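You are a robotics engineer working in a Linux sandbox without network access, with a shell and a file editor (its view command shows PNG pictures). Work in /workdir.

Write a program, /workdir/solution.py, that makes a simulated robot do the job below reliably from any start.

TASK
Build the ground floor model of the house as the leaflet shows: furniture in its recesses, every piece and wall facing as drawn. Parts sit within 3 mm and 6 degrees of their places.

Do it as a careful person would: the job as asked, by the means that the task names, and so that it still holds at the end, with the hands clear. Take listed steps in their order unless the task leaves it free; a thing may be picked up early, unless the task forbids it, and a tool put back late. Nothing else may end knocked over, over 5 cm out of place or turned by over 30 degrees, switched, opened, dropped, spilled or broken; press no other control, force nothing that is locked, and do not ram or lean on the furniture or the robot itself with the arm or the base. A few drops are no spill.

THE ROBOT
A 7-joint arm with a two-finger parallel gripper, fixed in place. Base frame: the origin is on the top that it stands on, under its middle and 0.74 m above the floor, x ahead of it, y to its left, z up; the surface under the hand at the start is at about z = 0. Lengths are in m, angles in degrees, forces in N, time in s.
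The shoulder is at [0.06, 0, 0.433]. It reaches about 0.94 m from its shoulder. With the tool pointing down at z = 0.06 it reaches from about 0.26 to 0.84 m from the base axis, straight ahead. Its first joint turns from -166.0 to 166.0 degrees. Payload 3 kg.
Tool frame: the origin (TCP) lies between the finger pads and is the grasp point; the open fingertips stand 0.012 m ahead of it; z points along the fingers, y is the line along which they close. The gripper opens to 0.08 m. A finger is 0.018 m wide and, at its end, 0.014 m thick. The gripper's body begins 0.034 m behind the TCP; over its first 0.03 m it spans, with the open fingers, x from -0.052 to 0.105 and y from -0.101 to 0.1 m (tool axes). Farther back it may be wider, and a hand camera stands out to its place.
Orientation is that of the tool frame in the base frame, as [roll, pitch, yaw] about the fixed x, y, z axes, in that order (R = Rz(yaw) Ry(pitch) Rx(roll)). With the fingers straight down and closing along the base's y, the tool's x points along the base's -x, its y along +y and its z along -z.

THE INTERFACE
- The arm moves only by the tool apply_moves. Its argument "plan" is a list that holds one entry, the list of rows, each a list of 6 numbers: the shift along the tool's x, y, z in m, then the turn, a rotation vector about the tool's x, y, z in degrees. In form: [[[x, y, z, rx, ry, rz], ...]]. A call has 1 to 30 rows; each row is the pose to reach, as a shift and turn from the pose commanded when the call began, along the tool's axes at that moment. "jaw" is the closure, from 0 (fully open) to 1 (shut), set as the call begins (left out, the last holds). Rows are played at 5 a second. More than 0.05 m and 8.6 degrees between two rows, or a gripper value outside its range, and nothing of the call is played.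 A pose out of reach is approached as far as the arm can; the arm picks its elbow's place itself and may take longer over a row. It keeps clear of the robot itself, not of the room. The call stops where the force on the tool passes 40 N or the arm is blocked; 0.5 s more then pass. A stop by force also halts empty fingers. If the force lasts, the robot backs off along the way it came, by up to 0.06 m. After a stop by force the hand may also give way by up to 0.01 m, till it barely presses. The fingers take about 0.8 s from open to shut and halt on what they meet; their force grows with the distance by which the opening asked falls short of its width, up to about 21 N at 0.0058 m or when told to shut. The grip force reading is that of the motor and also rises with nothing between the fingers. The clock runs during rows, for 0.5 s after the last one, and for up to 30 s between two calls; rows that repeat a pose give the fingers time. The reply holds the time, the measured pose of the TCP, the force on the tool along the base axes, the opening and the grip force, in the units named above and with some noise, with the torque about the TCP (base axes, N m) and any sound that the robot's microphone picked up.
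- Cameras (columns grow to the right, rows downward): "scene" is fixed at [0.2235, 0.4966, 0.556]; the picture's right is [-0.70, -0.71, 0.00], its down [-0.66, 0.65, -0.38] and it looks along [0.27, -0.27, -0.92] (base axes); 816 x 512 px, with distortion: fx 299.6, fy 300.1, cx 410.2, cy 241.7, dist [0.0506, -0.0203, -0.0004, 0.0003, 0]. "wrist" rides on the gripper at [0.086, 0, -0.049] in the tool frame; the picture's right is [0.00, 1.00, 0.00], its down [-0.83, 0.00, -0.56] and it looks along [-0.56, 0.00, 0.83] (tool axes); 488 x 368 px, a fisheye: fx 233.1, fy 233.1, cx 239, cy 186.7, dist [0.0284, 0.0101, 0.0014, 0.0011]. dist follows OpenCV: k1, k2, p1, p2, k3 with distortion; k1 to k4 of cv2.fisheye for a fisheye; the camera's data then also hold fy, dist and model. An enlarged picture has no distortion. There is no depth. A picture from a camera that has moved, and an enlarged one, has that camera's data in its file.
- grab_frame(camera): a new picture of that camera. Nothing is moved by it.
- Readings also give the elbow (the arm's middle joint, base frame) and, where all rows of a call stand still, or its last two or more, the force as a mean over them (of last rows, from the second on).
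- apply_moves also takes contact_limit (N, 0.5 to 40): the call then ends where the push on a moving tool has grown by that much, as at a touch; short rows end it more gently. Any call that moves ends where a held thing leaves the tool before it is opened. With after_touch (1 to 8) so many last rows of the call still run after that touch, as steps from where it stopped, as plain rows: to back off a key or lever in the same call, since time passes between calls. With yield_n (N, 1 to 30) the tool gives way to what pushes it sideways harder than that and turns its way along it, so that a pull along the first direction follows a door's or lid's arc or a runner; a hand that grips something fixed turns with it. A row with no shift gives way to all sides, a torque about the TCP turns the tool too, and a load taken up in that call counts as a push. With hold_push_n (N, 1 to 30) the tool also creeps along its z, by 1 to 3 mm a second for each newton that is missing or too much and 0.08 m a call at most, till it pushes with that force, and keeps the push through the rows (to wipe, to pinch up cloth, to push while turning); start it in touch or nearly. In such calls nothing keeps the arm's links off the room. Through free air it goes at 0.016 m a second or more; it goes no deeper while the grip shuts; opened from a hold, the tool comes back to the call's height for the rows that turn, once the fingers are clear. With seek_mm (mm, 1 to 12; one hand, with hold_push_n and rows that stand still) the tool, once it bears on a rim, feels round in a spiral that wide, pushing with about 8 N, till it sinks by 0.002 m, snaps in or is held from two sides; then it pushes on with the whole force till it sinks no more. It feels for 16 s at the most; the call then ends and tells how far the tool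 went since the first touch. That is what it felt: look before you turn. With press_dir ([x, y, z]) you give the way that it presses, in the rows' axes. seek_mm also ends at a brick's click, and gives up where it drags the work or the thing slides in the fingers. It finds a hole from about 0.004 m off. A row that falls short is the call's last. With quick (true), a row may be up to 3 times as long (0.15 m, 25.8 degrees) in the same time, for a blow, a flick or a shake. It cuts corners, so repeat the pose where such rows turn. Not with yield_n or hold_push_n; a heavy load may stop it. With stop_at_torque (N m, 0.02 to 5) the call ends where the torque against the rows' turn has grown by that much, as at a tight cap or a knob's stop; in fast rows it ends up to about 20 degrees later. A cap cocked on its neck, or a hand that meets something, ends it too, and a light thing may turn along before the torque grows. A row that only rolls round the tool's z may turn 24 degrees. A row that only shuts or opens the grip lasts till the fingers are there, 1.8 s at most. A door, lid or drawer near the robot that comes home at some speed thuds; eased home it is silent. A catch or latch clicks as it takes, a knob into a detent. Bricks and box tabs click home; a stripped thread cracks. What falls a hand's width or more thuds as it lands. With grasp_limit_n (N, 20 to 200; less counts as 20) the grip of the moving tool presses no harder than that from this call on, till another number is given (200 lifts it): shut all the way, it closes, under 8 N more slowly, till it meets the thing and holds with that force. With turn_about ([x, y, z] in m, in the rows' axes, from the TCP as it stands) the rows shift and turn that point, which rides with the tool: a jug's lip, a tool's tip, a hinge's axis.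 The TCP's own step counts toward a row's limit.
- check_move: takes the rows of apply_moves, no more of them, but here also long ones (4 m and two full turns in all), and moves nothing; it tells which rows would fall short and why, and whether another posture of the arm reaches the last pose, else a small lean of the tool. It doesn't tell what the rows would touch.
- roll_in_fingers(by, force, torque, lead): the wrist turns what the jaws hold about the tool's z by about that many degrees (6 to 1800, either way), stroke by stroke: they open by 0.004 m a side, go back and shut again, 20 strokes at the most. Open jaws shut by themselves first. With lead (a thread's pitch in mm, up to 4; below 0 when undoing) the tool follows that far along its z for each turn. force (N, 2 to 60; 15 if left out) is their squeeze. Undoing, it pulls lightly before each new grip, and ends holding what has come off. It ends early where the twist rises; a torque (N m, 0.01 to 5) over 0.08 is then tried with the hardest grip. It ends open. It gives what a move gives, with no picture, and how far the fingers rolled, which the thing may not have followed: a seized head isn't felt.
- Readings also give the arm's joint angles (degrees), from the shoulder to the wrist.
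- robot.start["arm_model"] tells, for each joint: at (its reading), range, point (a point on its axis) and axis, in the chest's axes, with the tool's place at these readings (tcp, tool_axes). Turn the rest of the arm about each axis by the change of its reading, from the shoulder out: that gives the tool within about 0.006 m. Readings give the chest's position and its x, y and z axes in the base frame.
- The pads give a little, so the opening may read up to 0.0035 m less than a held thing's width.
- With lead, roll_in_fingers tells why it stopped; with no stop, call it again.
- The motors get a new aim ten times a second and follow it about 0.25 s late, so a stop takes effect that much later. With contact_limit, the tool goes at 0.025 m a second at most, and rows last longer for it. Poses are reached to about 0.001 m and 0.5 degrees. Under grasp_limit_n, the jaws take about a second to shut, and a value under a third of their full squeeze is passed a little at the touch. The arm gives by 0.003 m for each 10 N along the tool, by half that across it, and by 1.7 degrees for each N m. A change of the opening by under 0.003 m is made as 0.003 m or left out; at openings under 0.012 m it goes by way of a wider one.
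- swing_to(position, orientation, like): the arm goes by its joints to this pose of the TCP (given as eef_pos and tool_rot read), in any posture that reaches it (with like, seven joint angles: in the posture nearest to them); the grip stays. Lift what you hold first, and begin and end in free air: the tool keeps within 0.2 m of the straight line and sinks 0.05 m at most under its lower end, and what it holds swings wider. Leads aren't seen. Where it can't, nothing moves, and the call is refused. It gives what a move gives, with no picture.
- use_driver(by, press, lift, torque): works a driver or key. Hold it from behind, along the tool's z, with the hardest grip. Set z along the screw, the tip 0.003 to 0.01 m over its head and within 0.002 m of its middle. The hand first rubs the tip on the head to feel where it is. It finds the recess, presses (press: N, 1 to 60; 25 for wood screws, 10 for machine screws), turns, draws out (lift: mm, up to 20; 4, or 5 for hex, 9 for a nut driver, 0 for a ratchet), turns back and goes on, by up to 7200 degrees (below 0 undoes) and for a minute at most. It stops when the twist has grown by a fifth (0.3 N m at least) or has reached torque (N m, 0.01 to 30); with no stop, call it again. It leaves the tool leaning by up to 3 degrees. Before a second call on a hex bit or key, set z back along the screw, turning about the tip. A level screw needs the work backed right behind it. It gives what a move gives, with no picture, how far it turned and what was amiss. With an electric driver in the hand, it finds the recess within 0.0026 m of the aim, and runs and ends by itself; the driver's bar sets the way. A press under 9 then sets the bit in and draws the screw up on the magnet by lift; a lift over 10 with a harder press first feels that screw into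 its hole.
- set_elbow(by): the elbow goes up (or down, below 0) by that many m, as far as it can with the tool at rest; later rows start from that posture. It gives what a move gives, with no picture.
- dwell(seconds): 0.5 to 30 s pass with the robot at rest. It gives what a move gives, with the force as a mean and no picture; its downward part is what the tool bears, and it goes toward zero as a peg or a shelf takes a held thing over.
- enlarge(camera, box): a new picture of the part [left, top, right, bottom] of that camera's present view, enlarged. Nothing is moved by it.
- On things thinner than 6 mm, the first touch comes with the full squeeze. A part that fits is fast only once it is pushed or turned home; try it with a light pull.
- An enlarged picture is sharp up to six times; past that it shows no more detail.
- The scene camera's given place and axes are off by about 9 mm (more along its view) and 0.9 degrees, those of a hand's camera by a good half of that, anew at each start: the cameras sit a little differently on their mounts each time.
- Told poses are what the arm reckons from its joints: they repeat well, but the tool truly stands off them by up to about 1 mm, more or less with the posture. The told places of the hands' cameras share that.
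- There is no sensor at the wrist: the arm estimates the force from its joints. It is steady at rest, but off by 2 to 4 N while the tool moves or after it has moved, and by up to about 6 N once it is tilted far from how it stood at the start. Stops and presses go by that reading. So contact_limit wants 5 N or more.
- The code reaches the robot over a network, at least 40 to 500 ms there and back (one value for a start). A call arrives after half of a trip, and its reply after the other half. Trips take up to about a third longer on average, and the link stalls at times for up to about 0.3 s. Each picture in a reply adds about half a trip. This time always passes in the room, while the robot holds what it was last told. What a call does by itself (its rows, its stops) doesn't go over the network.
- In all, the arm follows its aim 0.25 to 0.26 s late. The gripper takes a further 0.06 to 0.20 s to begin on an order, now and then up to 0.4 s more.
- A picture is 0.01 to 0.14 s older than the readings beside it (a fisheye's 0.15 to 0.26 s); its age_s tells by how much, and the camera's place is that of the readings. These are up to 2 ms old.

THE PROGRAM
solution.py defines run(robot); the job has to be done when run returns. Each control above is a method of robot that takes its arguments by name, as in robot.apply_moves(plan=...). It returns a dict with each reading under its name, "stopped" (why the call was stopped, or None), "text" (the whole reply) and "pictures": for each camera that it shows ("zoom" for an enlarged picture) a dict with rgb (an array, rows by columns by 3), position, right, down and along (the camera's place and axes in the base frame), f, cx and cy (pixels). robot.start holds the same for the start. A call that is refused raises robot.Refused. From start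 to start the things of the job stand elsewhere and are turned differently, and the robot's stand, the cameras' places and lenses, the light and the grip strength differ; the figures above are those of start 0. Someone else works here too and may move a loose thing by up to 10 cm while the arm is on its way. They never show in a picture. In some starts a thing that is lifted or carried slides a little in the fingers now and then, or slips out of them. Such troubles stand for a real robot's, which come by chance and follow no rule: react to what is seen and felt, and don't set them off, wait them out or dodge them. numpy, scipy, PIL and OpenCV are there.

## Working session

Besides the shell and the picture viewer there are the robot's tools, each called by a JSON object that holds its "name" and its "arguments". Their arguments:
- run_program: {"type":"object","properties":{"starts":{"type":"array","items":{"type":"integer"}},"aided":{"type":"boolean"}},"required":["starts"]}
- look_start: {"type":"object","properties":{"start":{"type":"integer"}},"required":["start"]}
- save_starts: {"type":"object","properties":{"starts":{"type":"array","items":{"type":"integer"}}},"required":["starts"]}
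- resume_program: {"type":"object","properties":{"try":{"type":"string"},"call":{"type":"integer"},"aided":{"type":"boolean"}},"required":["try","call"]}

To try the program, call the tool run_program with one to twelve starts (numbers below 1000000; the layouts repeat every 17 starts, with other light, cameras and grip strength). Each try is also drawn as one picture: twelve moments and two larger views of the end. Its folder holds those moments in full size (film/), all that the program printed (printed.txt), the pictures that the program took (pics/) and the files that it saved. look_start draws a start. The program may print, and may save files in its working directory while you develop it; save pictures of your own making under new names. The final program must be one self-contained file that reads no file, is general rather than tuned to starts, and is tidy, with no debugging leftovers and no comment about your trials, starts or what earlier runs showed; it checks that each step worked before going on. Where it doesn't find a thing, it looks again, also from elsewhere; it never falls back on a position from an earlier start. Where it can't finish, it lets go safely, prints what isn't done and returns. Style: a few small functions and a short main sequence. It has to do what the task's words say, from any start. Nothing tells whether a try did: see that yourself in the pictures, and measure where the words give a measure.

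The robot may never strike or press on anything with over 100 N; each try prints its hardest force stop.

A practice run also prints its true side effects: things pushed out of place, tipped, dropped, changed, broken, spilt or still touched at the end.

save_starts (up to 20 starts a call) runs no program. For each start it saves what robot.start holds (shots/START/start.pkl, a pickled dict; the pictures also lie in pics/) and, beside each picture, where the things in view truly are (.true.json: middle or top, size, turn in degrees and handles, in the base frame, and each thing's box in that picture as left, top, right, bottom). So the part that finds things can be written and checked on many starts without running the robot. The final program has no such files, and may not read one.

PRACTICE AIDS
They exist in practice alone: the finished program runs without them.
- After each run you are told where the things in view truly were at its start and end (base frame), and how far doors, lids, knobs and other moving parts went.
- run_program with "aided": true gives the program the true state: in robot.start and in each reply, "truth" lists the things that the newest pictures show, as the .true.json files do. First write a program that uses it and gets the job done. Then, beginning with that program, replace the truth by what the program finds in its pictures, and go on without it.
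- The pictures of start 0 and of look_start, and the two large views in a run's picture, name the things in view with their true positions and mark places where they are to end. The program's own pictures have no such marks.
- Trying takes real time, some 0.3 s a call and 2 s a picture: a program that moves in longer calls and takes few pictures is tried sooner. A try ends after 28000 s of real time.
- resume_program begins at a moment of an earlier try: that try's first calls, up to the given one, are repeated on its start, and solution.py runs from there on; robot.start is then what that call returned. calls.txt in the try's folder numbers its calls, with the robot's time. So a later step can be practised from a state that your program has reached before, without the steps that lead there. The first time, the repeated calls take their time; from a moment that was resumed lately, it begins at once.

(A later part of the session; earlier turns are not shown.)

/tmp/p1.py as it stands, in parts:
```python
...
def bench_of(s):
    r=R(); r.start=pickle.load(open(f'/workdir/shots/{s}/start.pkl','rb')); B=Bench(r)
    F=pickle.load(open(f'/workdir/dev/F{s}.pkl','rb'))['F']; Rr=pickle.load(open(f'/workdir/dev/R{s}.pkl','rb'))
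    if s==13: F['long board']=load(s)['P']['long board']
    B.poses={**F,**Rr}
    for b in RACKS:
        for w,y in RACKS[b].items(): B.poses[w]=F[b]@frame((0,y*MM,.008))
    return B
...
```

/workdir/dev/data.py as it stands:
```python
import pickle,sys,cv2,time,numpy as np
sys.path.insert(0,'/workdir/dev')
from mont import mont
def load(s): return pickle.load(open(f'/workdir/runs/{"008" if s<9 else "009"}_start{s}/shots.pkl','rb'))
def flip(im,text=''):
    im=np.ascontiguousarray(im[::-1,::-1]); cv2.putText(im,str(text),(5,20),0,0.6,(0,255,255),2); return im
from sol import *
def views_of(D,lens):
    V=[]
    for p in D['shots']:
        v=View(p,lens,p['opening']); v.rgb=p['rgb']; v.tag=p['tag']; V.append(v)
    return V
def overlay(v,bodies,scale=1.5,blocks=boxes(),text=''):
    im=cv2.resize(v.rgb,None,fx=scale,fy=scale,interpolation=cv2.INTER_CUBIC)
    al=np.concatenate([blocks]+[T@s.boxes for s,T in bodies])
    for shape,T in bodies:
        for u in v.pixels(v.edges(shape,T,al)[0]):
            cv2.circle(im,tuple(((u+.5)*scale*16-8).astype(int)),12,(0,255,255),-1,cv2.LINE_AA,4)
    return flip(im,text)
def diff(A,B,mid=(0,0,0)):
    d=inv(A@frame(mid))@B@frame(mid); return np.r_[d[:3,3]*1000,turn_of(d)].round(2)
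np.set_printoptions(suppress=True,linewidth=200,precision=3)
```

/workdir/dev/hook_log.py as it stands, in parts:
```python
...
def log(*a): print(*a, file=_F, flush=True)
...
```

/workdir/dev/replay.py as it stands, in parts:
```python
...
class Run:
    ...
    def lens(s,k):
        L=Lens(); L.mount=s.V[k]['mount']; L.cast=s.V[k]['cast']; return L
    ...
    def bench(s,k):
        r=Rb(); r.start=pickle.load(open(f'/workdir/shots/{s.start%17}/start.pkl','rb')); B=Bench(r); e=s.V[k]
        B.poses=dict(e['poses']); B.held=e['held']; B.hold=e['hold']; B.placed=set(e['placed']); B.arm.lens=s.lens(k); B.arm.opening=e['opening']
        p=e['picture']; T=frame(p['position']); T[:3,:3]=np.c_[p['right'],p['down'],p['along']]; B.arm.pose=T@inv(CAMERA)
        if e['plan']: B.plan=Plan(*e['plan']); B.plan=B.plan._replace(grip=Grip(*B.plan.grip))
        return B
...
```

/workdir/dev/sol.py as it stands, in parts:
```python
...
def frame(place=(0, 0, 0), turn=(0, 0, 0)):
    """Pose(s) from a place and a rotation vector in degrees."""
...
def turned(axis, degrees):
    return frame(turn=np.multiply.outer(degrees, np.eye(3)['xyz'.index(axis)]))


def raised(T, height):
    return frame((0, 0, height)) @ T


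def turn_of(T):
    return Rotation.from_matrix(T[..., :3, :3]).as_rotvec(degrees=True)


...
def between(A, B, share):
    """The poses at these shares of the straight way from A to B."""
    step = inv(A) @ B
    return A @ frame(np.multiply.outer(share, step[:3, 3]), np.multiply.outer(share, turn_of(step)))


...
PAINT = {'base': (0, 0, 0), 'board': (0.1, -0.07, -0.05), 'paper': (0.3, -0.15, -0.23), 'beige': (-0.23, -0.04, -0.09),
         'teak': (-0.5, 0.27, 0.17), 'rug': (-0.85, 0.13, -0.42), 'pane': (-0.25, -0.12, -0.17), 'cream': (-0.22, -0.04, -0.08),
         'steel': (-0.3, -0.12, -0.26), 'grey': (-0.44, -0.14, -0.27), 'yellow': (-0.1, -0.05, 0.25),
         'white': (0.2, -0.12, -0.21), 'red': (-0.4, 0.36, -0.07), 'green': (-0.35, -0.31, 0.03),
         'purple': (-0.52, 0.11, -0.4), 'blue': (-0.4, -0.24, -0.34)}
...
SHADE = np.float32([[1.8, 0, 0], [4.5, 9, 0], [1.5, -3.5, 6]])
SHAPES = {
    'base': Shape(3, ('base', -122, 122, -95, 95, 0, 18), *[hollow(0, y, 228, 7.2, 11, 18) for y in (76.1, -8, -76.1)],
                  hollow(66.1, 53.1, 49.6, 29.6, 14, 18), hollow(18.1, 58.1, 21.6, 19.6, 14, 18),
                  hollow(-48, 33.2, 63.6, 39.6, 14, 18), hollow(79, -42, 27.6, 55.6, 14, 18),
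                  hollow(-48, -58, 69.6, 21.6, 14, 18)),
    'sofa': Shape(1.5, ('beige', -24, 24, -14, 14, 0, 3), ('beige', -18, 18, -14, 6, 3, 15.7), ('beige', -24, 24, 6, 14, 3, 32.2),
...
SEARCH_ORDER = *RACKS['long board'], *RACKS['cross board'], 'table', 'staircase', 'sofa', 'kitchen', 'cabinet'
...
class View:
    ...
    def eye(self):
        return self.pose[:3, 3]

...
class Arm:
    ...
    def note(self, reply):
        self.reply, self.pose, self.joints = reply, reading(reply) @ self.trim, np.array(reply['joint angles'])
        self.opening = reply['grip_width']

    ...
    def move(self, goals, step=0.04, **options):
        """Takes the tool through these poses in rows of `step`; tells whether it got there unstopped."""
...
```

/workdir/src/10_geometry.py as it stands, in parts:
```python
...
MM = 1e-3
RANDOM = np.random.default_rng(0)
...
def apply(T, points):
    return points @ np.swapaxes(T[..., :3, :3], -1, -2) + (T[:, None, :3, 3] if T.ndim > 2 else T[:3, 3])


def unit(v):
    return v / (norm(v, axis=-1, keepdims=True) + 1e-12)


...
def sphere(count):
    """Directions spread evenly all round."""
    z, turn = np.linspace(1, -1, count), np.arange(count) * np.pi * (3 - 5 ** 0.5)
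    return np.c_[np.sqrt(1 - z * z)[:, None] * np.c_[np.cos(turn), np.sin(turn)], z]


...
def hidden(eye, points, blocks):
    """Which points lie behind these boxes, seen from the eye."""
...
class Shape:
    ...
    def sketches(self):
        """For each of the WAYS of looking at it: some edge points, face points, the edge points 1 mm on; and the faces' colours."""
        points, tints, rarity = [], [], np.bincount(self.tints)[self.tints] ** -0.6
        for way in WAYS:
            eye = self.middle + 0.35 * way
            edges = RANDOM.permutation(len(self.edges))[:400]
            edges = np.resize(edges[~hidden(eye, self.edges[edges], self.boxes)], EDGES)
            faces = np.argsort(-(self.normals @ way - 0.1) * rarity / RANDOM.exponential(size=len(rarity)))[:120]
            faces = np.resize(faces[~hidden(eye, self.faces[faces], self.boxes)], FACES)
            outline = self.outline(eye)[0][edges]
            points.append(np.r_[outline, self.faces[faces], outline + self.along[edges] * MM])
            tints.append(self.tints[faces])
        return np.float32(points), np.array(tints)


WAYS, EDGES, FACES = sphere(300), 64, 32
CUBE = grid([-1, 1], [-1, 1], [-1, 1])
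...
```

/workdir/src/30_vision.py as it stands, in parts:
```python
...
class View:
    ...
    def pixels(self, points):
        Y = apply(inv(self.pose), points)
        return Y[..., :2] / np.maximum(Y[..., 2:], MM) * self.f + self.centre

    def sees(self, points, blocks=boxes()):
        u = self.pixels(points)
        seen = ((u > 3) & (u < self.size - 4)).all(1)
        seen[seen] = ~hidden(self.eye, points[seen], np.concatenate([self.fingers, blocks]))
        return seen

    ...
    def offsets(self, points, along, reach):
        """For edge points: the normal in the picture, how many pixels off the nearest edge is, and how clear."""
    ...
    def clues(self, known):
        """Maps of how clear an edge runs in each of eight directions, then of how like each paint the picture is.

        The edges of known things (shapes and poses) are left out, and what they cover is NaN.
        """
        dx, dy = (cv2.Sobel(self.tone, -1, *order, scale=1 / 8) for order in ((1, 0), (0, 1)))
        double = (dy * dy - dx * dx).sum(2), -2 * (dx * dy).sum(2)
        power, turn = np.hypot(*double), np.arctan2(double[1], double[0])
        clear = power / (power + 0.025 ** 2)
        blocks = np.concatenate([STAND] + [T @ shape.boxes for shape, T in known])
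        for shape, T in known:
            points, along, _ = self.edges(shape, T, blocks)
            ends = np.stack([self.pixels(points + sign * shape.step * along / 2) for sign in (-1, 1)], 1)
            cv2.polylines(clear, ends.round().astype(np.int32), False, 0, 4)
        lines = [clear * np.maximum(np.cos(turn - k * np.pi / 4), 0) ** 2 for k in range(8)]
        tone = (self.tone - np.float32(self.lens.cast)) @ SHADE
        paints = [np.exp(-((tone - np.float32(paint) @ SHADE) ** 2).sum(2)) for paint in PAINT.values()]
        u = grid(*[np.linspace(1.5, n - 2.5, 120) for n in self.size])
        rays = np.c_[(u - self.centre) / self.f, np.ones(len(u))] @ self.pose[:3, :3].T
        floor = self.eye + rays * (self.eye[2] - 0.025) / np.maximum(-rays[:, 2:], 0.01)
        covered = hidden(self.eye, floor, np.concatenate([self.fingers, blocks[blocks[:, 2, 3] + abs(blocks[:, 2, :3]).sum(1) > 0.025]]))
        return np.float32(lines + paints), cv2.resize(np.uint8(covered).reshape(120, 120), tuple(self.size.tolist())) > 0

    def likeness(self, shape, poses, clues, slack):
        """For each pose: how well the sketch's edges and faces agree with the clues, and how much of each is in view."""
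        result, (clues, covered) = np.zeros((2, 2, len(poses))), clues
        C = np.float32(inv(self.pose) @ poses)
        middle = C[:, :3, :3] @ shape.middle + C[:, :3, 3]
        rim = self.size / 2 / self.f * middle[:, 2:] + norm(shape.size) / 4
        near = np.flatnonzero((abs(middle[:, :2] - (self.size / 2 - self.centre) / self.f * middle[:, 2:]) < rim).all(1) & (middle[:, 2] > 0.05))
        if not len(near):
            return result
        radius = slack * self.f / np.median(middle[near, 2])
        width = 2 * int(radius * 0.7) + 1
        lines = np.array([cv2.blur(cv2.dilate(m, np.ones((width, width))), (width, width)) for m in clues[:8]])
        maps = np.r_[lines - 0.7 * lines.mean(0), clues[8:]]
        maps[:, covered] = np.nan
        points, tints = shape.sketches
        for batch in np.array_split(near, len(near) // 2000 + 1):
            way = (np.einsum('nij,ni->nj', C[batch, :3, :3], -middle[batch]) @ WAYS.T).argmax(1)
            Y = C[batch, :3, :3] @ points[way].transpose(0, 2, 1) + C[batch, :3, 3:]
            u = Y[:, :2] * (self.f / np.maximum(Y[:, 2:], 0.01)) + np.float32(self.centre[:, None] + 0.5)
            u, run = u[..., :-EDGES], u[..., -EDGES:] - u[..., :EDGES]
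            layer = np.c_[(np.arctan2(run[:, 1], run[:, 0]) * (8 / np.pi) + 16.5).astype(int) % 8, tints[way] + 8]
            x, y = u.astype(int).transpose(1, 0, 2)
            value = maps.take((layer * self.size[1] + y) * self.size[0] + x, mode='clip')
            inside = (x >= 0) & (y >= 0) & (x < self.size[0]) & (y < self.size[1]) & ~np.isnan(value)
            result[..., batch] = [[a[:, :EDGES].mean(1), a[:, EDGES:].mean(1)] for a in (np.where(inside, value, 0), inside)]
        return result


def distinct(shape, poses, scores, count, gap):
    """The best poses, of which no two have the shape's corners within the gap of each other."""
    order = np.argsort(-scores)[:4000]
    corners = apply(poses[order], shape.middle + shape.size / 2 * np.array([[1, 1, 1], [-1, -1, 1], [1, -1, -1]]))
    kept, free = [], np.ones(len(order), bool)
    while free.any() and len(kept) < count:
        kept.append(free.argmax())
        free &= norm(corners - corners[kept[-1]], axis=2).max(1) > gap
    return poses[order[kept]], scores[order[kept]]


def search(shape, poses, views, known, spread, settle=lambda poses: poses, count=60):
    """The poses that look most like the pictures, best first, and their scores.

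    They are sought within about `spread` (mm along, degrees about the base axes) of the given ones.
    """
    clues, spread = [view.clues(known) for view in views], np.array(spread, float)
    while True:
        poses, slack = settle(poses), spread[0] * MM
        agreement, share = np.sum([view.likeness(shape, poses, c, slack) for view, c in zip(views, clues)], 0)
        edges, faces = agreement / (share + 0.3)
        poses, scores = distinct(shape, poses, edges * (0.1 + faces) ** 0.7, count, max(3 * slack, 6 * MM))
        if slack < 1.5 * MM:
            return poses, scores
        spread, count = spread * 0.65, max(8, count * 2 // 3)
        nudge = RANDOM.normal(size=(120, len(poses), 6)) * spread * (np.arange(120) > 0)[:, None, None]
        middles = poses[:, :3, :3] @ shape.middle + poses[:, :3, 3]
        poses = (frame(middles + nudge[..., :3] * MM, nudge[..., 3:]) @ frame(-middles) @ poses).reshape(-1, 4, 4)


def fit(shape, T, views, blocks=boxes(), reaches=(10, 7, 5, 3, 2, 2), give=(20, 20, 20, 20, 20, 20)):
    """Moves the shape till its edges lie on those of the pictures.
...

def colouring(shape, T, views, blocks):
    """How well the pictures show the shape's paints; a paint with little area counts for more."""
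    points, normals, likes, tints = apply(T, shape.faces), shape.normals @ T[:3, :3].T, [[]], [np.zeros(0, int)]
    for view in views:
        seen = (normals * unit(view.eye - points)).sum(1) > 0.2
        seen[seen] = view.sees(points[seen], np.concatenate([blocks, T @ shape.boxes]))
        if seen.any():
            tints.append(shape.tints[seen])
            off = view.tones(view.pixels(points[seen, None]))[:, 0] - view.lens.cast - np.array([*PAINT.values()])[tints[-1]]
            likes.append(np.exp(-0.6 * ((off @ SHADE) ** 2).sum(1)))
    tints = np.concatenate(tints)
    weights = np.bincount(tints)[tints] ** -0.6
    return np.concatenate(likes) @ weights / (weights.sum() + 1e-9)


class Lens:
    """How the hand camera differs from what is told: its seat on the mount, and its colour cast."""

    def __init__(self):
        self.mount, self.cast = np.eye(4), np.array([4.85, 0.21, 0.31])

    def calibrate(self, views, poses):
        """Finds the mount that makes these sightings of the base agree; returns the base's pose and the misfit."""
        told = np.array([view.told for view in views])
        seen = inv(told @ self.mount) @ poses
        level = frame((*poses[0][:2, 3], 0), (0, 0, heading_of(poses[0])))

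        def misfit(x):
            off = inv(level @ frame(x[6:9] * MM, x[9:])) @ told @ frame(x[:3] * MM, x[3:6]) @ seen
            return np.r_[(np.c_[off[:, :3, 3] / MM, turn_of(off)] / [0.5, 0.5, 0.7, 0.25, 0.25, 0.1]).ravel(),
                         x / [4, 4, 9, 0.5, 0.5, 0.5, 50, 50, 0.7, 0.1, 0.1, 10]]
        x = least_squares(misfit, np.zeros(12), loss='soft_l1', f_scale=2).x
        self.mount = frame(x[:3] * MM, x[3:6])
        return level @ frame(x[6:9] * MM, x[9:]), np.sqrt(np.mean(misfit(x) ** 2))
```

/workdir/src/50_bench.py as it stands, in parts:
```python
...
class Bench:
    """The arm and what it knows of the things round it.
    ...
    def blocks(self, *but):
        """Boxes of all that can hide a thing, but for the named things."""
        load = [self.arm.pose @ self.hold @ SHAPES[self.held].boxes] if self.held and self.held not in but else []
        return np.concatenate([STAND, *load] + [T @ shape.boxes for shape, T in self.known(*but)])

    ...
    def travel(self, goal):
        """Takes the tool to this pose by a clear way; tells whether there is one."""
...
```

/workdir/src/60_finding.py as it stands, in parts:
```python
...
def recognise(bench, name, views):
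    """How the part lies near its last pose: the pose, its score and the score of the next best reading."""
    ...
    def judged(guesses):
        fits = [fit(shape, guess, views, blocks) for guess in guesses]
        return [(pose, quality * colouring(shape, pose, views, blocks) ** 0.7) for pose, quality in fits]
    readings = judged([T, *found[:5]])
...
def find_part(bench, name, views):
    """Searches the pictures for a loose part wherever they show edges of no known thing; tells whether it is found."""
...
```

View /workdir/pics/a.png

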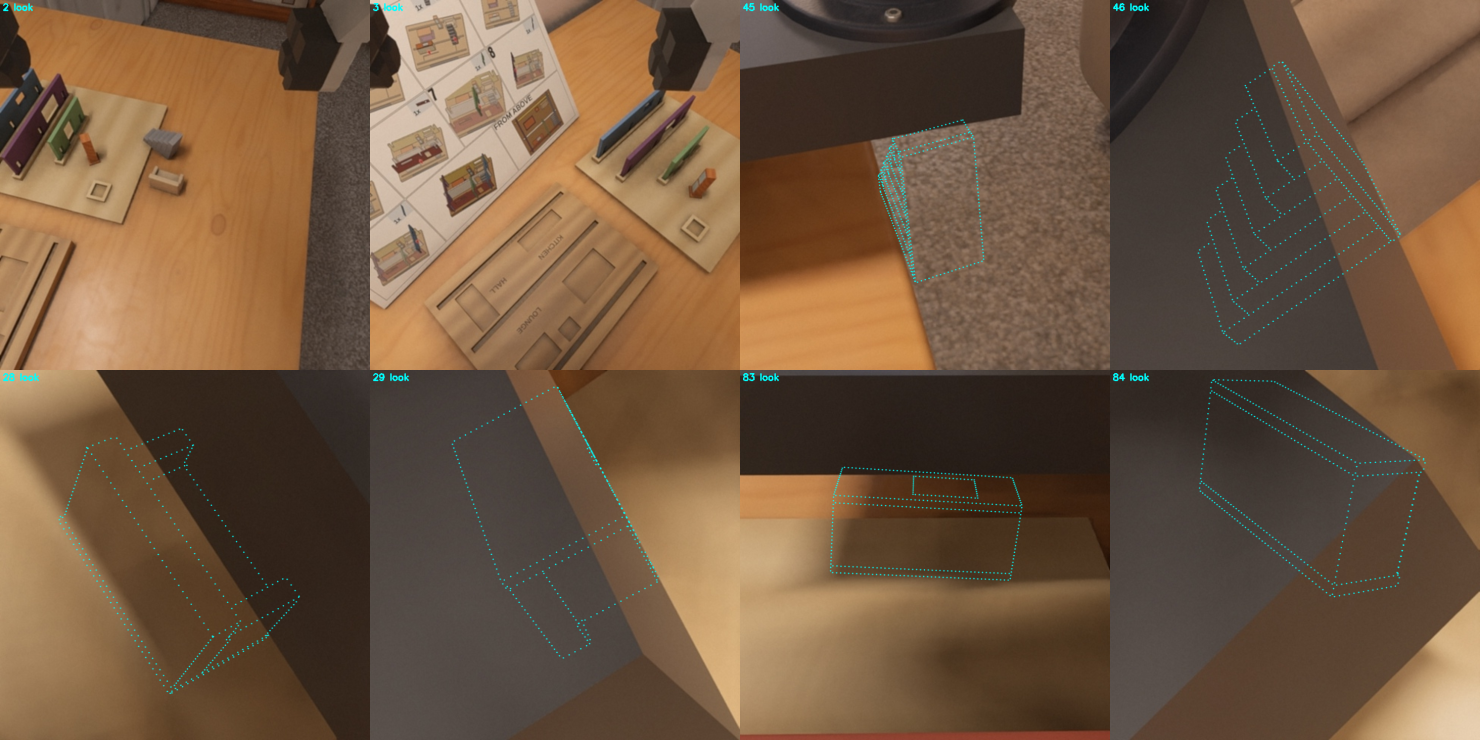

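```bash
cd /workdir && python3 - <<'E'
s=open('src/30_vision.py').read()
a=s.index("def colouring("); b=s.index("class Lens:")
s=s[:a]+'''def evidence(shape, T, views, blocks):
    """How well the pictures bear out this pose, 0 to 1: by edges in all three directions, and by smooth faces of the
    right paint. A paint with little area counts for more; what is hidden counts a little against it."""
    faces, normals, likes, tints = apply(T, shape.faces), shape.normals @ T[:3, :3].T, [[]], [np.zeros(0, int)]
    found, due = np.zeros(3), np.full(3, 3.0)
    for view in views:
        points, along, trust = view.edges(shape, T, blocks)
        due += 0.08 * ((~hidden(view.eye, apply(T, shape.edges), T @ shape.boxes)).sum() - len(points))
        if len(points):
            _, offset, weight = view.offsets(points, along, 2)
            axis = abs(along @ T[:3, :3]).argmax(1)
            found += np.bincount(axis, trust * weight * np.exp(-offset ** 2 / 2), 3)
            due += np.bincount(axis, trust, 3)
        seen = (normals * unit(view.eye - faces)).sum(1) > 0.2
        seen[seen] = view.sees(faces[seen], np.concatenate([blocks, T @ shape.boxes]))
        if seen.any():
            tints.append(shape.tints[seen])
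            tones = view.tones(view.pixels(faces[seen, None]) + 1.5 * CUBE[::2, :2])
            off = tones.mean(1) - view.lens.cast - np.array([*PAINT.values()])[tints[-1]]
            likes.append(np.exp(-0.6 * ((off @ SHADE) ** 2).sum(1)) / (1 + tones[..., 0].var(1) / 0.04 ** 2))
    tints = np.concatenate(tints)
    weights = np.bincount(tints)[tints] ** -0.6
    edges = np.exp(np.average(np.log(found / due + 0.01), weights=due ** 0.5))
    return edges * (np.concatenate(likes) @ weights / (weights.sum() + 1e-9)) ** 0.7


'''+s[b:]
s=s.replace("""cv2.resize(np.uint8(covered).reshape(120, 120), tuple(self.size.tolist())) > 0""","""cv2.resize(cv2.dilate(np.uint8(covered).reshape(120, 120), None), self.size.tolist()) > 0""")
s=s.replace('''For each pose: how well the sketch's edges and faces agree with the clues, and how much of each is in view."""
        result, (clues, covered) = np.zeros((2, 2, len(poses))), clues''','''For each pose and each quarter of its sketch: how well that agrees with the clues, and how much of it is in view."""
        result, (clues, covered) = np.zeros((2, 4, len(poses))), clues''')
s=s.replace("""[[a[:, :EDGES].mean(1), a[:, EDGES:].mean(1)] for a in (np.where(inside, value, 0), inside)]""","""[a.reshape(len(a), 4, -1).mean(2).T for a in (np.where(inside, value, 0), inside)]""")
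s=s.replace("""        edges, faces = agreement / (share + 0.3)
        poses, scores = distinct(shape, poses, edges * (0.1 + faces) ** 0.7, count, max(3 * slack, 6 * MM))""","""        parts = np.maximum(agreement / (share + 0.4), 0) + [[0.03], [0.03], [0.03], [0.1]]
        poses, scores = distinct(shape, poses, parts[:3].prod(0) ** (1 / 3) * parts[3] ** 0.7, count, max(3 * slack, 6 * MM))""")
a=s.index("def distinct("); b=s.index("def search(")
s=s[:a]+'''def distinct(shape, poses, scores, count, gap):
    """The best poses, of which no two are within the gap of each other, and not all at one place."""
    order = np.argsort(-scores)[:6000]
    corners, merit, kept = apply(poses[order] @ shape.hull[0], CUBE[[0, 3, 5]]), scores[order], []
    while merit.any() and len(kept) < count:
        kept.append(merit.argmax())
        away = corners - corners[kept[-1]]
        merit = merit * (norm(away, axis=2).max(1) > gap) * np.where(norm(away.mean(1), axis=1) < 0.04, 1 - 1.5 / count, 1)
    return poses[order[kept]], scores[order[kept]]


'''+s[b:]
open('src/30_vision.py','w').write(s)
s=open('src/10_geometry.py').read()
s=s.replace('''"""For each of the WAYS of looking at it: some edge points, face points, the edge points 1 mm on; and the faces' colours."""''',
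'''"""For each of the WAYS of looking at it: points on edges along x, y and z, on faces, and 1 mm farther along
        those edges; and the paints of the face points."""''')
s=s.replace("""            edges = RANDOM.permutation(len(self.edges))[:400]
            edges = np.resize(edges[~hidden(eye, self.edges[edges], self.boxes)], EDGES)
""","""            edges = [RANDOM.permutation(np.flatnonzero(self.along[:, axis]))[:150] for axis in range(3)]
            edges = np.concatenate([np.resize(some[~hidden(eye, self.edges[some], self.boxes)], FACES) for some in edges])
""")
s=s.replace("sphere(300), 64, 32","sphere(300), 72, 24")
open('src/10_geometry.py','w').write(s)
s=open('src/60_finding.py').read()
s=s.replace("""        fits = [fit(shape, guess, views, blocks) for guess in guesses]
        return [(pose, quality * colouring(shape, pose, views, blocks) ** 0.7) for pose, quality in fits]""","""        fits = [fit(shape, guess, views, blocks)[0] for guess in guesses]
        return [(pose, evidence(shape, pose, views, blocks)) for pose in fits]""")
open('src/60_finding.py','w').write(s)
E
./build log; cat > /tmp/r1.py <<'E'
import sys; sys.path.insert(0,'/workdir/dev')
from replay import *
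R=Run('011'); TR={'table':[(232,244),(516,285)],'kitchen':[(317,120),(514,376)],'cabinet':[(728,252),(449,259)],'sofa':[(719,126),(401,263)],'staircase':[(783,152)]}
res={}
L=re.findall(r'recognise (\w+) \[([\d, ]+)\] (\S+) (\S+) \[([^\]]+)\]',R.text)
for n,ids,a,b,c in L[:150]:
    ids=eval(ids); c=np.array(c.split(),float); true=min(norm(c[:2]-t) for t in TR[n])<15
    if len(ids)>2 or len(res.get((n,true),[]))>=7: continue
    B=R.bench(ids[-1]); T,sc,rv=recognise(B,n,[R.view(k) for k in ids]); res.setdefault((n,true),[]).append('%.2f/%.2f(%s)'%(sc,rv,a))
for k in sorted(res): print(k,*res[k])
E
cat > /tmp/r2.py <<'E'
import sys; sys.path.insert(0,'/tmp')
from p1 import *
for s in map(int,sys.argv[1:]):
    D=load(s); B=bench_of(s); L=B.arm.lens; Q=pickle.load(open(f'dev/F{s}.pkl','rb')); L.mount=Q['mount']; L.cast=Q['cast']
    V=[v for v in views_of(D,L) if v.tag=='survey']; out=[s]; t=time.time(); true={n:B.poses.pop(n) for n in SEARCH_ORDER[6:]}
    for n in SEARCH_ORDER[6:]:
        c=apply(true[n],SHAPES[n].middle); cnt=[0]
        def fake(b,name):
            cnt[0]+=1; ok=norm(apply(b.poses[n],SHAPES[n].middle)-c)<.02
            if not ok: out.append((apply(b.poses.pop(n),SHAPES[n].middle)[:2]*1e3).round())
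            return ok
        sol.inspect=fake
        ok=find_part(B,n,V); out+=[n[:3],cnt[0] if ok else 'MISS','|']; B.poses[n]=true[n]
    print(*out,round(time.time()-t))
E
time python3 /tmp/r1.py; time dev/par /tmp/r2.py
```

```text
('cabinet', np.True_) 0.51/0.29(0.62) 0.43/0.25(0.59) 0.54/0.33(0.68) 0.49/0.42(0.60)
('kitchen', np.False_) 0.32/0.20(0.33) 0.13/0.11(0.24) 0.19/0.17(0.41) 0.19/0.17(0.29) 0.11/0.11(0.34) 0.20/0.17(0.53) 0.13/0.13(0.19)
('kitchen', np.True_) 0.31/0.23(0.42) 0.39/0.28(0.50) 0.39/0.30(0.50) 0.41/0.29(0.53)
('sofa', np.False_) 0.15/0.15(0.22) 0.13/0.11(0.38) 0.17/0.13(0.25) 0.26/0.21(0.49)
('sofa', np.True_) 0.32/0.24(0.44) 0.34/0.25(0.46) 0.35/0.22(0.45)
('staircase', np.False_) 0.20/0.20(0.29) 0.23/0.22(0.42) 0.21/0.20(0.32) 0.10/0.08(0.17) 0.26/0.24(0.46) 0.11/0.09(0.44) 0.21/0.20(0.29)
('table', np.True_) 0.45/0.02(0.55) 0.47/0.02(0.59) 0.42/0.02(0.54) 0.39/0.02(0.52)
0 tab 1 | sta 1 | sof 1 | kit 1 | cab 1 | 18
1 tab 1 | sta 1 | sof 1 | kit 1 | cab 1 | 20
2 tab 1 | sta 1 | sof 1 | kit 1 | cab 1 | 20
3 tab 1 | sta 1 | sof 1 | kit 1 | cab 1 | 15
4 tab 1 | sta 1 | sof 1 | kit 1 | cab 1 | 14
5 tab 1 | sta 1 | sof 1 | kit 1 | cab 1 | 18
6 tab 1 | sta 1 | sof 1 | kit 1 | cab 1 | 30
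7 tab 1 | [793. 160.] [769. 147.] [-248.  184.] [750. 142.] sta MISS | sof 1 | kit 1 | cab 1 | 23
8 tab 1 | sta 1 | sof 1 | kit 1 | cab 1 | 21
9 tab 1 | sta 1 | sof 1 | kit 1 | cab 1 | 20
10 tab 1 | sta 1 | sof 1 | kit 1 | cab 1 | 18
11 tab 1 | sta 1 | sof 1 | kit 1 | cab 1 | 18
12 tab 1 | [-166.  418.] [-161.  251.] [-162.  355.] [857. 159.] sta MISS | sof 1 | kit 1 | cab 1 | 21
13 tab 1 | sta 1 | sof 1 | kit 1 | cab 1 | 16
14 tab 1 | sta 1 | sof 1 | kit 1 | cab 1 | 20
15 tab 1 | sta 1 | sof 1 | kit 1 | cab 1 | 17
16 tab 1 | sta 1 | sof 1 | kit 1 | cab 1 | 18
real	0m48.241s
user	1m3.186s
sys	0m1.798s

real	2m59.476s
user	5m5.339s
sys	0m20.081s
```

```bash
cd /workdir && cat > /tmp/v5.py <<'E'
import sys; sys.path.insert(0,'/tmp')
from p1 import *
from replay import Run
ims=[]
for s in (7,12):
    D=load(s); B=bench_of(s); L=B.arm.lens; Q=pickle.load(open(f'dev/F{s}.pkl','rb')); L.mount=Q['mount']; L.cast=Q['cast']
    A=views_of(D,L); T=B.poses['staircase']; c=apply(T,SHAPES['staircase'].middle); print(c,[v.pixels(c).round() for v in A[:7]])
    v=min(A[:7],key=lambda v:norm(v.pixels(c)-v.centre)); u=v.pixels(c).astype(int)
    im=np.pad(v.rgb,((90,90),(90,90),(0,0)))[u[1]:u[1]+180,u[0]:u[0]+180]; ims.append(flip(cv2.resize(im,(370,370),interpolation=cv2.INTER_CUBIC),s))
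    print(evidence(SHAPES['staircase'],T,A[:7],B.blocks('staircase')))
    ims.append(cv2.resize(overlay([v for v in A if v.tag=='staircase'][0],[(SHAPES['staircase'],T)]),(370,370),interpolation=cv2.INTER_AREA))
R=Run('011'); B=R.bench(84); V=[R.view(k) for k in (83,84)]; T,sc,rv=recognise(B,'kitchen',V); print(sc,T)
ims+=[cv2.resize(overlay(v,[(SHAPES['kitchen'],T)],blocks=B.blocks('kitchen')),(370,370),interpolation=cv2.INTER_AREA) for v in V]
B=R.bench(32); V=[R.view(k) for k in (31,32)]; T,sc,rv=recognise(B,'kitchen',V); print(sc,T)
ims+=[cv2.resize(overlay(v,[(SHAPES['kitchen'],T)],blocks=B.blocks('kitchen')),(370,370),interpolation=cv2.INTER_AREA) for v in V]
cv2.imwrite('pics/a.png',np.vstack([np.hstack(ims[i:i+4]) for i in (0,4)])[...,::-1])
E
python3 /tmp/v5.py
```

```text
[0.782 0.149 0.013] [array([-105.,  370.]), array([235., 295.]), array([-90., 210.]), array([-578., -126.]), array([846., 354.]), array([688., -82.]), array([-109., -134.])]
0.11462067300691337
[0.851 0.139 0.027] [array([-124.,  401.]), array([288., 339.]), array([-46., 318.]), array([-650., -136.]), array([892., 373.]), array([ 768., -157.]), array([-216., -278.])]
0.08094594825326655
0.1631775776319311 [[-0.853  0.002 -0.521  0.079]
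 [ 0.399  0.646 -0.651  0.222]
 [ 0.335 -0.763 -0.552  0.043]
 [ 0.     0.     0.     1.   ]]
0.30544779873145006 [[-0.231  0.973  0.022  0.316]
 [-0.973 -0.231 -0.006  0.121]
 [-0.001 -0.023  1.     0.001]
 [ 0.     0.     0.     1.   ]]
```

View /workdir/pics/a.png

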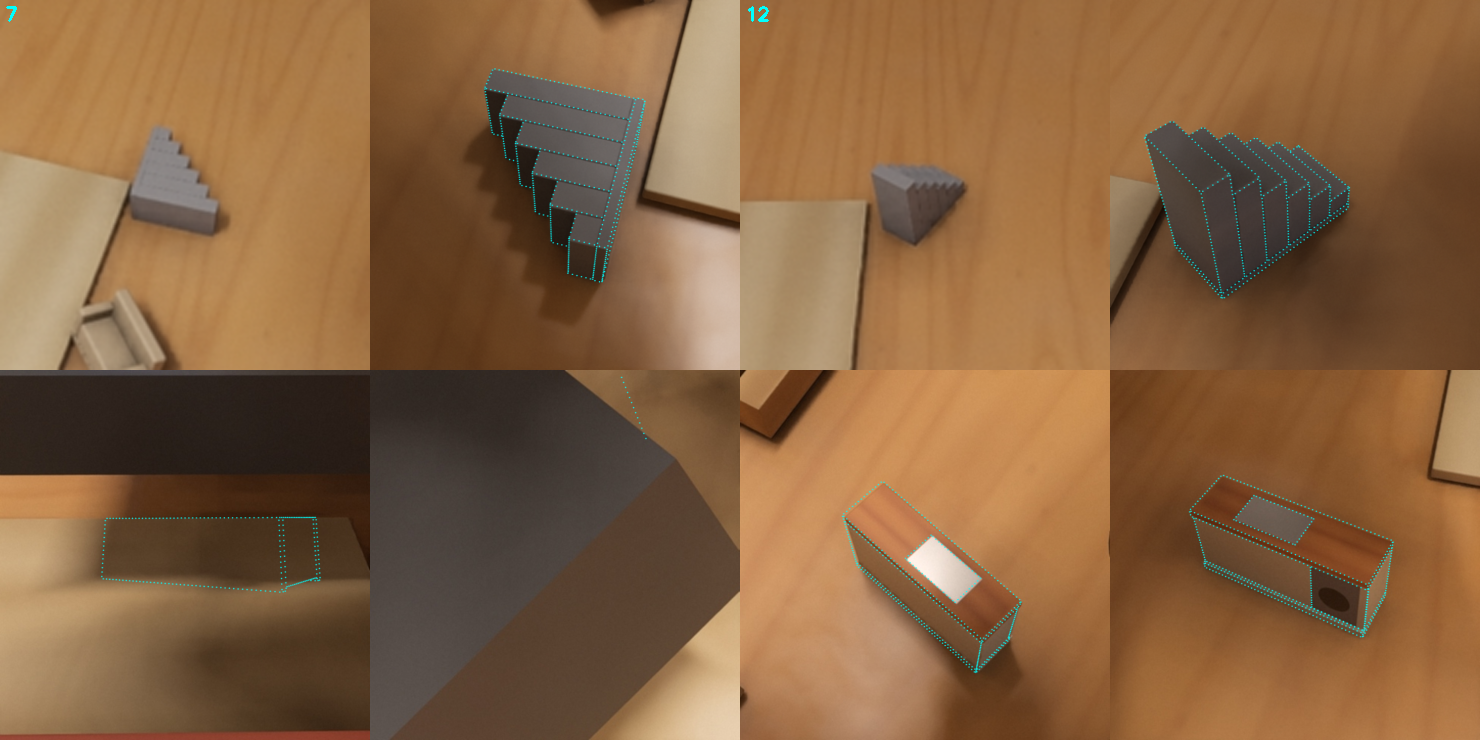

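```bash
cd /workdir && cat > dev/hook_track.py <<'E'

np.set_printoptions(suppress=True, linewidth=200, precision=2)
def run(robot):
    B=Bench(robot); A=B.arm; F=open('log.txt','w')
    def err(G):
        d=inv(G)@A.pose; return np.r_[d[:3,3]*1000,turn_of(d)].round(2)
    def raw(rows,**k): A.note(robot.apply_moves(plan=[rows],**k))
    for place,yaw in (((0.45,0.28,0.16),20),((0.4,0.2,0.16),100)):
        G=frame(place,(0,0,yaw))@turned('y',180)
        B.travel(G); print('travel',err(G),A.reply['text'],file=F)
        for k in range(2): A.note(robot.dwell(seconds=1)); print('dwell',err(G),file=F)
        for k in range(5): A.move(G); print('corr',err(G),file=F)
        for k in range(4): raw([[0]*6]*3); print('still',err(G),file=F)
        for k in range(8):
            G=raised(G,-.002); raw([[0,0,.001,0,0,0],[0,0,.002,0,0,0]]+[[0,0,.002,0,0,0]]*2); print('open 2mm',err(G),file=F)
        for k in range(8):
            G=raised(G,-.002); A.move(G,step=.001); print('closed 2mm',err(G),file=F)
        for k in range(6):
            G=raised(G,-.002); A.move(G,step=.001,contact_limit=7); print('closed 2mm limit',err(G),file=F)
        for k in range(8):
            raw([[0,.0002,0,0,0,0]]*4); print('y+0.2',err(G),file=F)
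        for k in range(8):
            raw([[0,-.0002,0,0,0,0]]*4); print('y-0.2',err(G),file=F)
        for k in range(6):
            raw([[0,0,0,0,0,.1]]*4); print('rz+0.1',err(G),file=F)
E
./build track
```

```text
(no output)
```

{"name": "run_program", "arguments": {"starts": [10], "aided": true}}

```text
start 10: the program ran to its end; ended at 192 s after 114 calls; force stops 0; side effects: none; picture: runs/012_start10/film.png
truly, at the start (base frame, m): model base middle [0.467, 0.317, 0.009], turned -179.0 degrees; front door wall middle [0.127, 0.294, 0.04], turned 0.0 degrees; spine wall middle [0.127, 0.344, 0.04], turned 0.0 degrees; lounge wall middle [0.127, 0.394, 0.04], turned 0.0 degrees; kitchen wall middle [0.755, 0.3, 0.036], turned 0.0 degrees; patio door wall middle [0.755, 0.35, 0.036], turned 0.0 degrees; gable wall middle [0.755, 0.4, 0.036], turned 0.0 degrees; model table middle [0.232, 0.244, 0.023], turned 144.0 degrees; model kitchen middle [0.317, 0.12, 0.017], turned 77.0 degrees; model cabinet middle [0.728, 0.252, 0.037], turned -143.0 degrees; model sofa middle [0.719, 0.126, 0.017], turned 85.0 degrees; model staircase middle [0.783, 0.152, 0.031], turned 158.0 degrees; leaflet middle [0.502, 0.561, 0.133], turned 6.0 degrees; parts board middle [0.127, 0.289, 0.009], turned 0.0 degrees; parts board middle [0.755, 0.295, 0.009], turned 0.0 degrees
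truly, at the end (base frame, m): model base middle [0.467, 0.317, 0.009], turned -179.0 degrees; front door wall middle [0.127, 0.294, 0.04], turned 0.0 degrees; spine wall middle [0.127, 0.344, 0.04], turned 0.0 degrees; lounge wall middle [0.127, 0.394, 0.04], turned 0.0 degrees; kitchen wall middle [0.755, 0.3, 0.036], turned 0.0 degrees; patio door wall middle [0.755, 0.35, 0.036], turned 0.0 degrees; gable wall middle [0.755, 0.4, 0.036], turned 0.0 degrees; model table middle [0.232, 0.244, 0.023], turned 144.0 degrees; model kitchen middle [0.317, 0.12, 0.017], turned 77.0 degrees; model cabinet middle [0.728, 0.252, 0.037], turned -143.0 degrees; model sofa middle [0.719, 0.126, 0.017], turned 85.0 degrees; model staircase middle [0.783, 0.152, 0.031], turned 158.0 degrees; parts board middle [0.127, 0.289, 0.009], turned 0.0 degrees; leaflet middle [0.502, 0.561, 0.133], turned 6.0 degrees; parts board middle [0.755, 0.295, 0.009], turned 0.0 degrees
```

```bash
cd /workdir; cat runs/012*/log.txt | cut -c1-300
```

```text
travel [-0.09 -0.03 -0.1  -0.    0.1   0.2 ] time: 3.3
eef_pos: [0.4501, 0.28, 0.1601]
tool_rot: [-180.0, -0.1, -160.2]
force: [0.8, -0.9, 0.6]
mean force: [0.78, -0.69, 0.55]
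ft_torque: [-0.27, -0.05, 0.06]
grip_width: 0.08
finger_force: 0.0
joint angles: [35.0, 20.1, 0.6, 140.3, -0.6, 19.8, 16.3]
elbow: [0.2119, 0.1071, 0.701]
joints allow a turn about the tool's z of: [150.0, -270.0]
chest position: [-0.0, 0.0001, 0.4329]
chest axes: [[1.0, 0.0, 0.0], [0.0, 1.0, 0.0], [0.0, 0.0, 1.0]]
dwell [-0.09 -0.03 -0.1  -0.    0.1   0.2 ]
dwell [-0.09 -0.03 -0.1  -0.    0.1   0.2 ]
corr [-0.09 -0.03  0.    0.    0.1  -0.3 ]
corr [-0.06 -0.13  0.   -0.    0.1   0.2 ]
corr [-0.15 -0.16  0.1   0.2  -0.2  -0.1 ]
corr [ 0.44  0.26  0.    0.2  -0.2  -0.1 ]
corr [-0.38 -0.14  0.1  -0.5   0.   -0.1 ]
still [-0.38 -0.14  0.   -0.5   0.   -0.1 ]
still [-0.38 -0.14  0.   -0.5   0.   -0.1 ]
still [-0.38 -0.14  0.   -0.5   0.   -0.1 ]
still [-0.38 -0.14  0.   -0.5   0.   -0.1 ]
open 2mm [-0.38 -0.14 -0.3  -0.5   0.   -0.1 ]
open 2mm [-0.19 -0.07 -0.3  -0.5   0.   -0.1 ]
open 2mm [-0.06 -0.13  0.3  -0.5   0.   -0.1 ]
open 2mm [-0.06 -0.13 -0.3  -0.5   0.   -0.1 ]
open 2mm [-0.03 -0.22  0.   -0.5   0.   -0.1 ]
open 2mm [ 0.   0.   0.1 -0.5  0.  -0.1]
open 2mm [ 0.32 -0.31 -0.4  -0.5   0.   -0.1 ]
open 2mm [ 0.26 -0.12 -0.4  -0.5   0.   -0.1 ]
closed 2mm [ 0.03 -0.09  0.1  -0.    0.3   0.4 ]
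closed 2mm [-0.22  0.03 -0.1   0.2  -0.2  -0.1 ]
closed 2mm [-0.03 -0.22  0.1   0.2  -0.2  -0.1 ]
closed 2mm [-0.38 -0.14  0.3  -0.1   0.3  -0.1 ]
closed 2mm [-0.03  0.09 -0.1  -0.1   0.3  -0.1 ]
closed 2mm [ 0.47  0.17 -0.1  -0.2  -0.3   0.3 ]
closed 2mm [-0.13  0.06  0.2   0.1  -0.1  -0.1 ]
closed 2mm [-0.25 -0.2  -0.3   0.1  -0.1  -0.1 ]
closed 2mm limit [ 0.56  0.52  0.4   0.1  -0.1  -0.1 ]
closed 2mm limit [-0.5  -0.08 -0.8  -0.2   0.3  -0.1 ]
closed 2mm limit [ 0.38  0.14  0.5   0.1  -0.1   0.4 ]
closed 2mm limit [-0.09 -0.35 -0.3   0.1  -0.1  -0.1 ]
closed 2mm limit [-0.22  0.03  0.4  -0.2   0.3  -0.1 ]
closed 2mm limit [ 0.31  0.32 -0.1   0.1  -0.1   0.  ]
y+0.2 [ 0.31  0.32 -0.2   0.1  -0.1   0.  ]
y+0.2 [ 0.31  0.32 -0.2   0.1  -0.1   0.  ]
y+0.2 [ 0.31  0.32 -0.2   0.1  -0.1   0.  ]
y+0.2 [ 0.31  0.32 -0.2   0.1  -0.1   0.  ]
y+0.2 [-0.26  1.29  0.1   0.1  -0.1  -0.1 ]
y+0.2 [-0.26  1.29  0.1   0.1  -0.1   0.  ]
y+0.2 [-0.26  1.29  0.1   0.1  -0.1  -0.1 ]
y+0.2 [ 0.33  1.72 -0.    0.1  -0.1   0.  ]
y-0.2 [ 0.43  1.75 -0.    0.1  -0.1   0.  ]
y-0.2 [ 0.43  1.75 -0.    0.1  -0.1   0.  ]
y-0.2 [-0.29  1.38 -0.2   0.1  -0.1   0.  ]
y-0.2 [-0.29  1.38 -0.3   0.1  -0.1   0.  ]
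y-0.2 [-0.21  0.56  0.3   0.1  -0.1  -0.1 ]
y-0.2 [-0.21  0.56  0.3   0.1  -0.1  -0.1 ]
y-0.2 [-0.21  0.56  0.3   0.1  -0.1  -0.1 ]
y-0.2 [-0.21  0.56  0.3   0.1  -0.1  -0.1 ]
rz+0.1 [-0.21  0.56  0.3   0.1  -0.1   0.  ]
rz+0.1 [ 0.36 -0.4  -0.    0.1  -0.1   0.5 ]
rz+0.1 [ 0.36 -0.4  -0.    0.1  -0.1   0.5 ]
rz+0.1 [ 0.36 -0.4  -0.    0.1  -0.1   0.5 ]
rz+0.1 [ 0.36 -0.4  -0.    0.1  -0.1   0.5 ]
rz+0.1 [ 0.36 -0.4  -0.    0.1  -0.1   0.5 ]
travel [-1.08 -0.8   0.6   0.3  -0.2   0.4 ] time: 102.1
eef_pos: [0.4006, 0.2012, 0.1594]
tool_rot: [-179.7, 0.2, -80.4]
force: [1.9, 0.2, 0.3]
mean force: [2.0, 0.14, 0.31]
ft_torque: [-0.19, 0.1, -0.1]
grip_width: 0.08
finger_force: 0.1
joint angles: [30.2, 12.1, 0.4, 156.1, 0.3, 11.5, -69.3]
elbow: [0.1859, 0.0741, 0.7249]
chest position: [-0.0, 0.0001, 0.4329]
chest axes: [[1.0, 0.0, 0.0], [0.0, 1.0, 0.0], [0.0, 0.0, 1.0]]
dwell [-1.08 -0.8   0.6   0.3  -0.2   0.4 ]
dwell [-1.08 -0.8   0.6   0.3  -0.2   0.4 ]
corr [ 0.34  0.36 -0.4  -0.2  -0.4  -0.1 ]
corr [-0.35  0.24  0.4   0.1   0.2  -0.1 ]
corr [-0.35  0.24  0.4   0.1   0.2  -0.1 ]
corr [ 0.17 -0.98 -0.5  -0.2   0.1   0.2 ]
corr [-0.2  -0.03  0.4   0.   -0.4   0.2 ]
still [-0.2  -0.03  0.4   0.   -0.4   0.2 ]
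still [-0.2  -0.03  0.4   0.   -0.4   0.2 ]
still [-0.2  -0.03  0.4   0.   -0.4   0.2 ]
still [-0.2  -0.03  0.4   0.   -0.4   0.2 ]
open 2mm [-0.1  -0.02  0.    0.   -0.4   0.2 ]
open 2mm [-0.03  0.2   0.2   0.   -0.4   0.2 ]
open 2mm [-0.03  0.2  -0.3   0.   -0.4   0.2 ]
open 2mm [ 0.08  0.12  0.1   0.   -0.4   0.2 ]
open 2mm [ 0.03  0.41  0.3   0.   -0.4   0.2 ]
open 2mm [ 0.05  0.31  0.2   0.   -0.4   0.2 ]
open 2mm [ 0.13  0.43 -0.1   0.   -0.4   0.2 ]
open 2mm [ 0.03  0.41  0.2   0.   -0.4   0.2 ]
closed 2mm [-0.07  0.39 -0.5   0.3   0.3  -0.3 ]
closed 2mm [ 0.1   0.02  0.5  -0.2   0.1   0.2 ]
closed 2mm [ 0.25 -0.26 -0.2  -0.   -0.2  -0.1 ]
closed 2mm [ 0.25 -0.26 -0.   -0.   -0.2  -0.1 ]
closed 2mm [-0.12  0.69 -0.5  -0.2   0.2  -0.1 ]
closed 2mm [-0.44 -0.38  0.6   0.3   0.    0.3 ]
closed 2mm [-0.14 -0.33 -0.1  -0.1  -0.1  -0.1 ]
closed 2mm [ 0.92 -0.04 -0.1  -0.1  -0.1  -0.1 ]
closed 2mm limit [-0.32  0.65 -0.1  -0.1  -0.1  -0.1 ]
closed 2mm limit [-0.15  0.28  0.6   0.3   0.1  -0.1 ]
closed 2mm limit [ 0.24 -0.77 -0.6  -0.1  -0.1   0.4 ]
closed 2mm limit [-0.45  0.23 -0.1  -0.3   0.4  -0.1 ]
closed 2mm limit [-0.13  0.18 -0.    0.4   0.1  -0.1 ]
closed 2mm limit [ 0.27 -0.36  0.6  -0.1  -0.1  -0.  ]
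y+0.2 [ 0.27 -0.36  0.6  -0.1  -0.1  -0.  ]
y+0.2 [ 0.27 -0.36  0.6  -0.1  -0.1  -0.  ]
y+0.2 [-0.3   0.56  0.5  -0.1  -0.1  -0.1 ]
y+0.2 [-0.2   0.57  0.5  -0.1  -0.1  -0.1 ]
y+0.2 [-0.22  0.67  0.5  -0.1  -0.1  -0.1 ]
y+0.2 [-0.22  0.67  0.5  -0.1  -0.1  -0.1 ]
y+0.2 [-0.2   0.57  0.5  -0.1  -0.1  -0.1 ]
y+0.2 [ 0.38  1.89  0.6  -0.1  -0.1  -0.1 ]
y-0.2 [ 0.38  1.89  0.6  -0.1  -0.1  -0.1 ]
y-0.2 [ 0.24  0.96  0.5  -0.1  -0.1  -0.  ]
y-0.2 [ 0.14  0.94  0.5  -0.1  -0.1  -0.1 ]
y-0.2 [ 0.24  0.96  0.5  -0.1  -0.1  -0.1 ]
y-0.2 [ 0.24  0.96  0.5  -0.1  -0.1  -0.1 ]
y-0.2 [ 0.2   0.03  0.6  -0.1  -0.1  -0.1 ]
y-0.2 [ 0.2   0.03  0.6  -0.1  -0.1  -0.1 ]
y-0.2 [ 0.2   0.03  0.6  -0.1  -0.1  -0.1 ]
rz+0.1 [ 0.2   0.03  0.6  -0.1  -0.1  -0.1 ]
rz+0.1 [ 0.2   0.03  0.6  -0.1  -0.1   0.4 ]
rz+0.1 [ 0.3   0.05  0.6  -0.1  -0.1   0.4 ]
rz+0.1 [ 0.3   0.05  0.6  -0.1  -0.1   0.4 ]
rz+0.1 [ 0.3   0.05  0.6  -0.1  -0.1   0.4 ]
rz+0.1 [ 0.3   0.05  0.6  -0.1  -0.1   0.4 ]
```

```bash
cd /workdir && cat > dev/hook_track.py <<'E'

import pickle
def run(robot):
    B=Bench(robot); A=B.arm; cmd=[A.pose]; out=[]
    def go(G,tag,n=1):
        rows=inv(cmd[0])@between(cmd[0],G,np.arange(1,n+1)/n); rows=np.c_[rows[:,:3,3],turn_of(rows)].tolist()
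        A.note(robot.apply_moves(plan=[rows+rows[-1:]*2])); cmd[0]=G; out.append((tag,G,A.pose,A.joints))
    G0=frame((0.45,0.28,0.16),(0,0,20))@turned('y',180); go(G0,'travel',12)
    for a in range(6):
        for k in list(range(1,17))+[0]:
            d=np.eye(6)[a]*k*(.00017 if a<3 else .09)
            go(frame(G0[:3,3]+d[:3],d[3:])@frame(-G0[:3,3])@G0,'sweep%d'%a)
    for k in range(30):
        go(G0@frame(RANDOM.uniform(-.006,.006,3),RANDOM.uniform(-3,3,3)),'jump')
    pickle.dump(out,open('track.pkl','wb'))
E
./build track
```

```text
(no output)
```

{"name": "run_program", "arguments": {"starts": [10], "aided": true}}

```text
start 10: the program ran to its end; ended at 183 s after 133 calls; force stops 0; side effects: none; picture: runs/013_start10/film.png
truly, at the start (base frame, m): model base middle [0.467, 0.317, 0.009], turned -179.0 degrees; front door wall middle [0.127, 0.294, 0.04], turned 0.0 degrees; spine wall middle [0.127, 0.344, 0.04], turned 0.0 degrees; lounge wall middle [0.127, 0.394, 0.04], turned 0.0 degrees; kitchen wall middle [0.755, 0.3, 0.036], turned 0.0 degrees; patio door wall middle [0.755, 0.35, 0.036], turned 0.0 degrees; gable wall middle [0.755, 0.4, 0.036], turned 0.0 degrees; model table middle [0.232, 0.244, 0.023], turned 144.0 degrees; model kitchen middle [0.317, 0.12, 0.017], turned 77.0 degrees; model cabinet middle [0.728, 0.252, 0.037], turned -143.0 degrees; model sofa middle [0.719, 0.126, 0.017], turned 85.0 degrees; model staircase middle [0.783, 0.152, 0.031], turned 158.0 degrees; leaflet middle [0.502, 0.561, 0.133], turned 6.0 degrees; parts board middle [0.127, 0.289, 0.009], turned 0.0 degrees; parts board middle [0.755, 0.295, 0.009], turned 0.0 degrees
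truly, at the end (base frame, m): model base middle [0.467, 0.317, 0.009], turned -179.0 degrees; front door wall middle [0.127, 0.294, 0.04], turned 0.0 degrees; spine wall middle [0.127, 0.344, 0.04], turned 0.0 degrees; lounge wall middle [0.127, 0.394, 0.04], turned 0.0 degrees; kitchen wall middle [0.755, 0.3, 0.036], turned 0.0 degrees; patio door wall middle [0.755, 0.35, 0.036], turned 0.0 degrees; gable wall middle [0.755, 0.4, 0.036], turned 0.0 degrees; model table middle [0.232, 0.244, 0.023], turned 144.0 degrees; model kitchen middle [0.317, 0.12, 0.017], turned 77.0 degrees; model cabinet middle [0.728, 0.252, 0.037], turned -143.0 degrees; model sofa middle [0.719, 0.126, 0.017], turned 85.0 degrees; model staircase middle [0.783, 0.152, 0.031], turned 158.0 degrees; leaflet middle [0.502, 0.561, 0.133], turned 6.0 degrees; parts board middle [0.755, 0.295, 0.009], turned 0.0 degrees; parts board middle [0.127, 0.289, 0.009], turned 0.0 degrees
```

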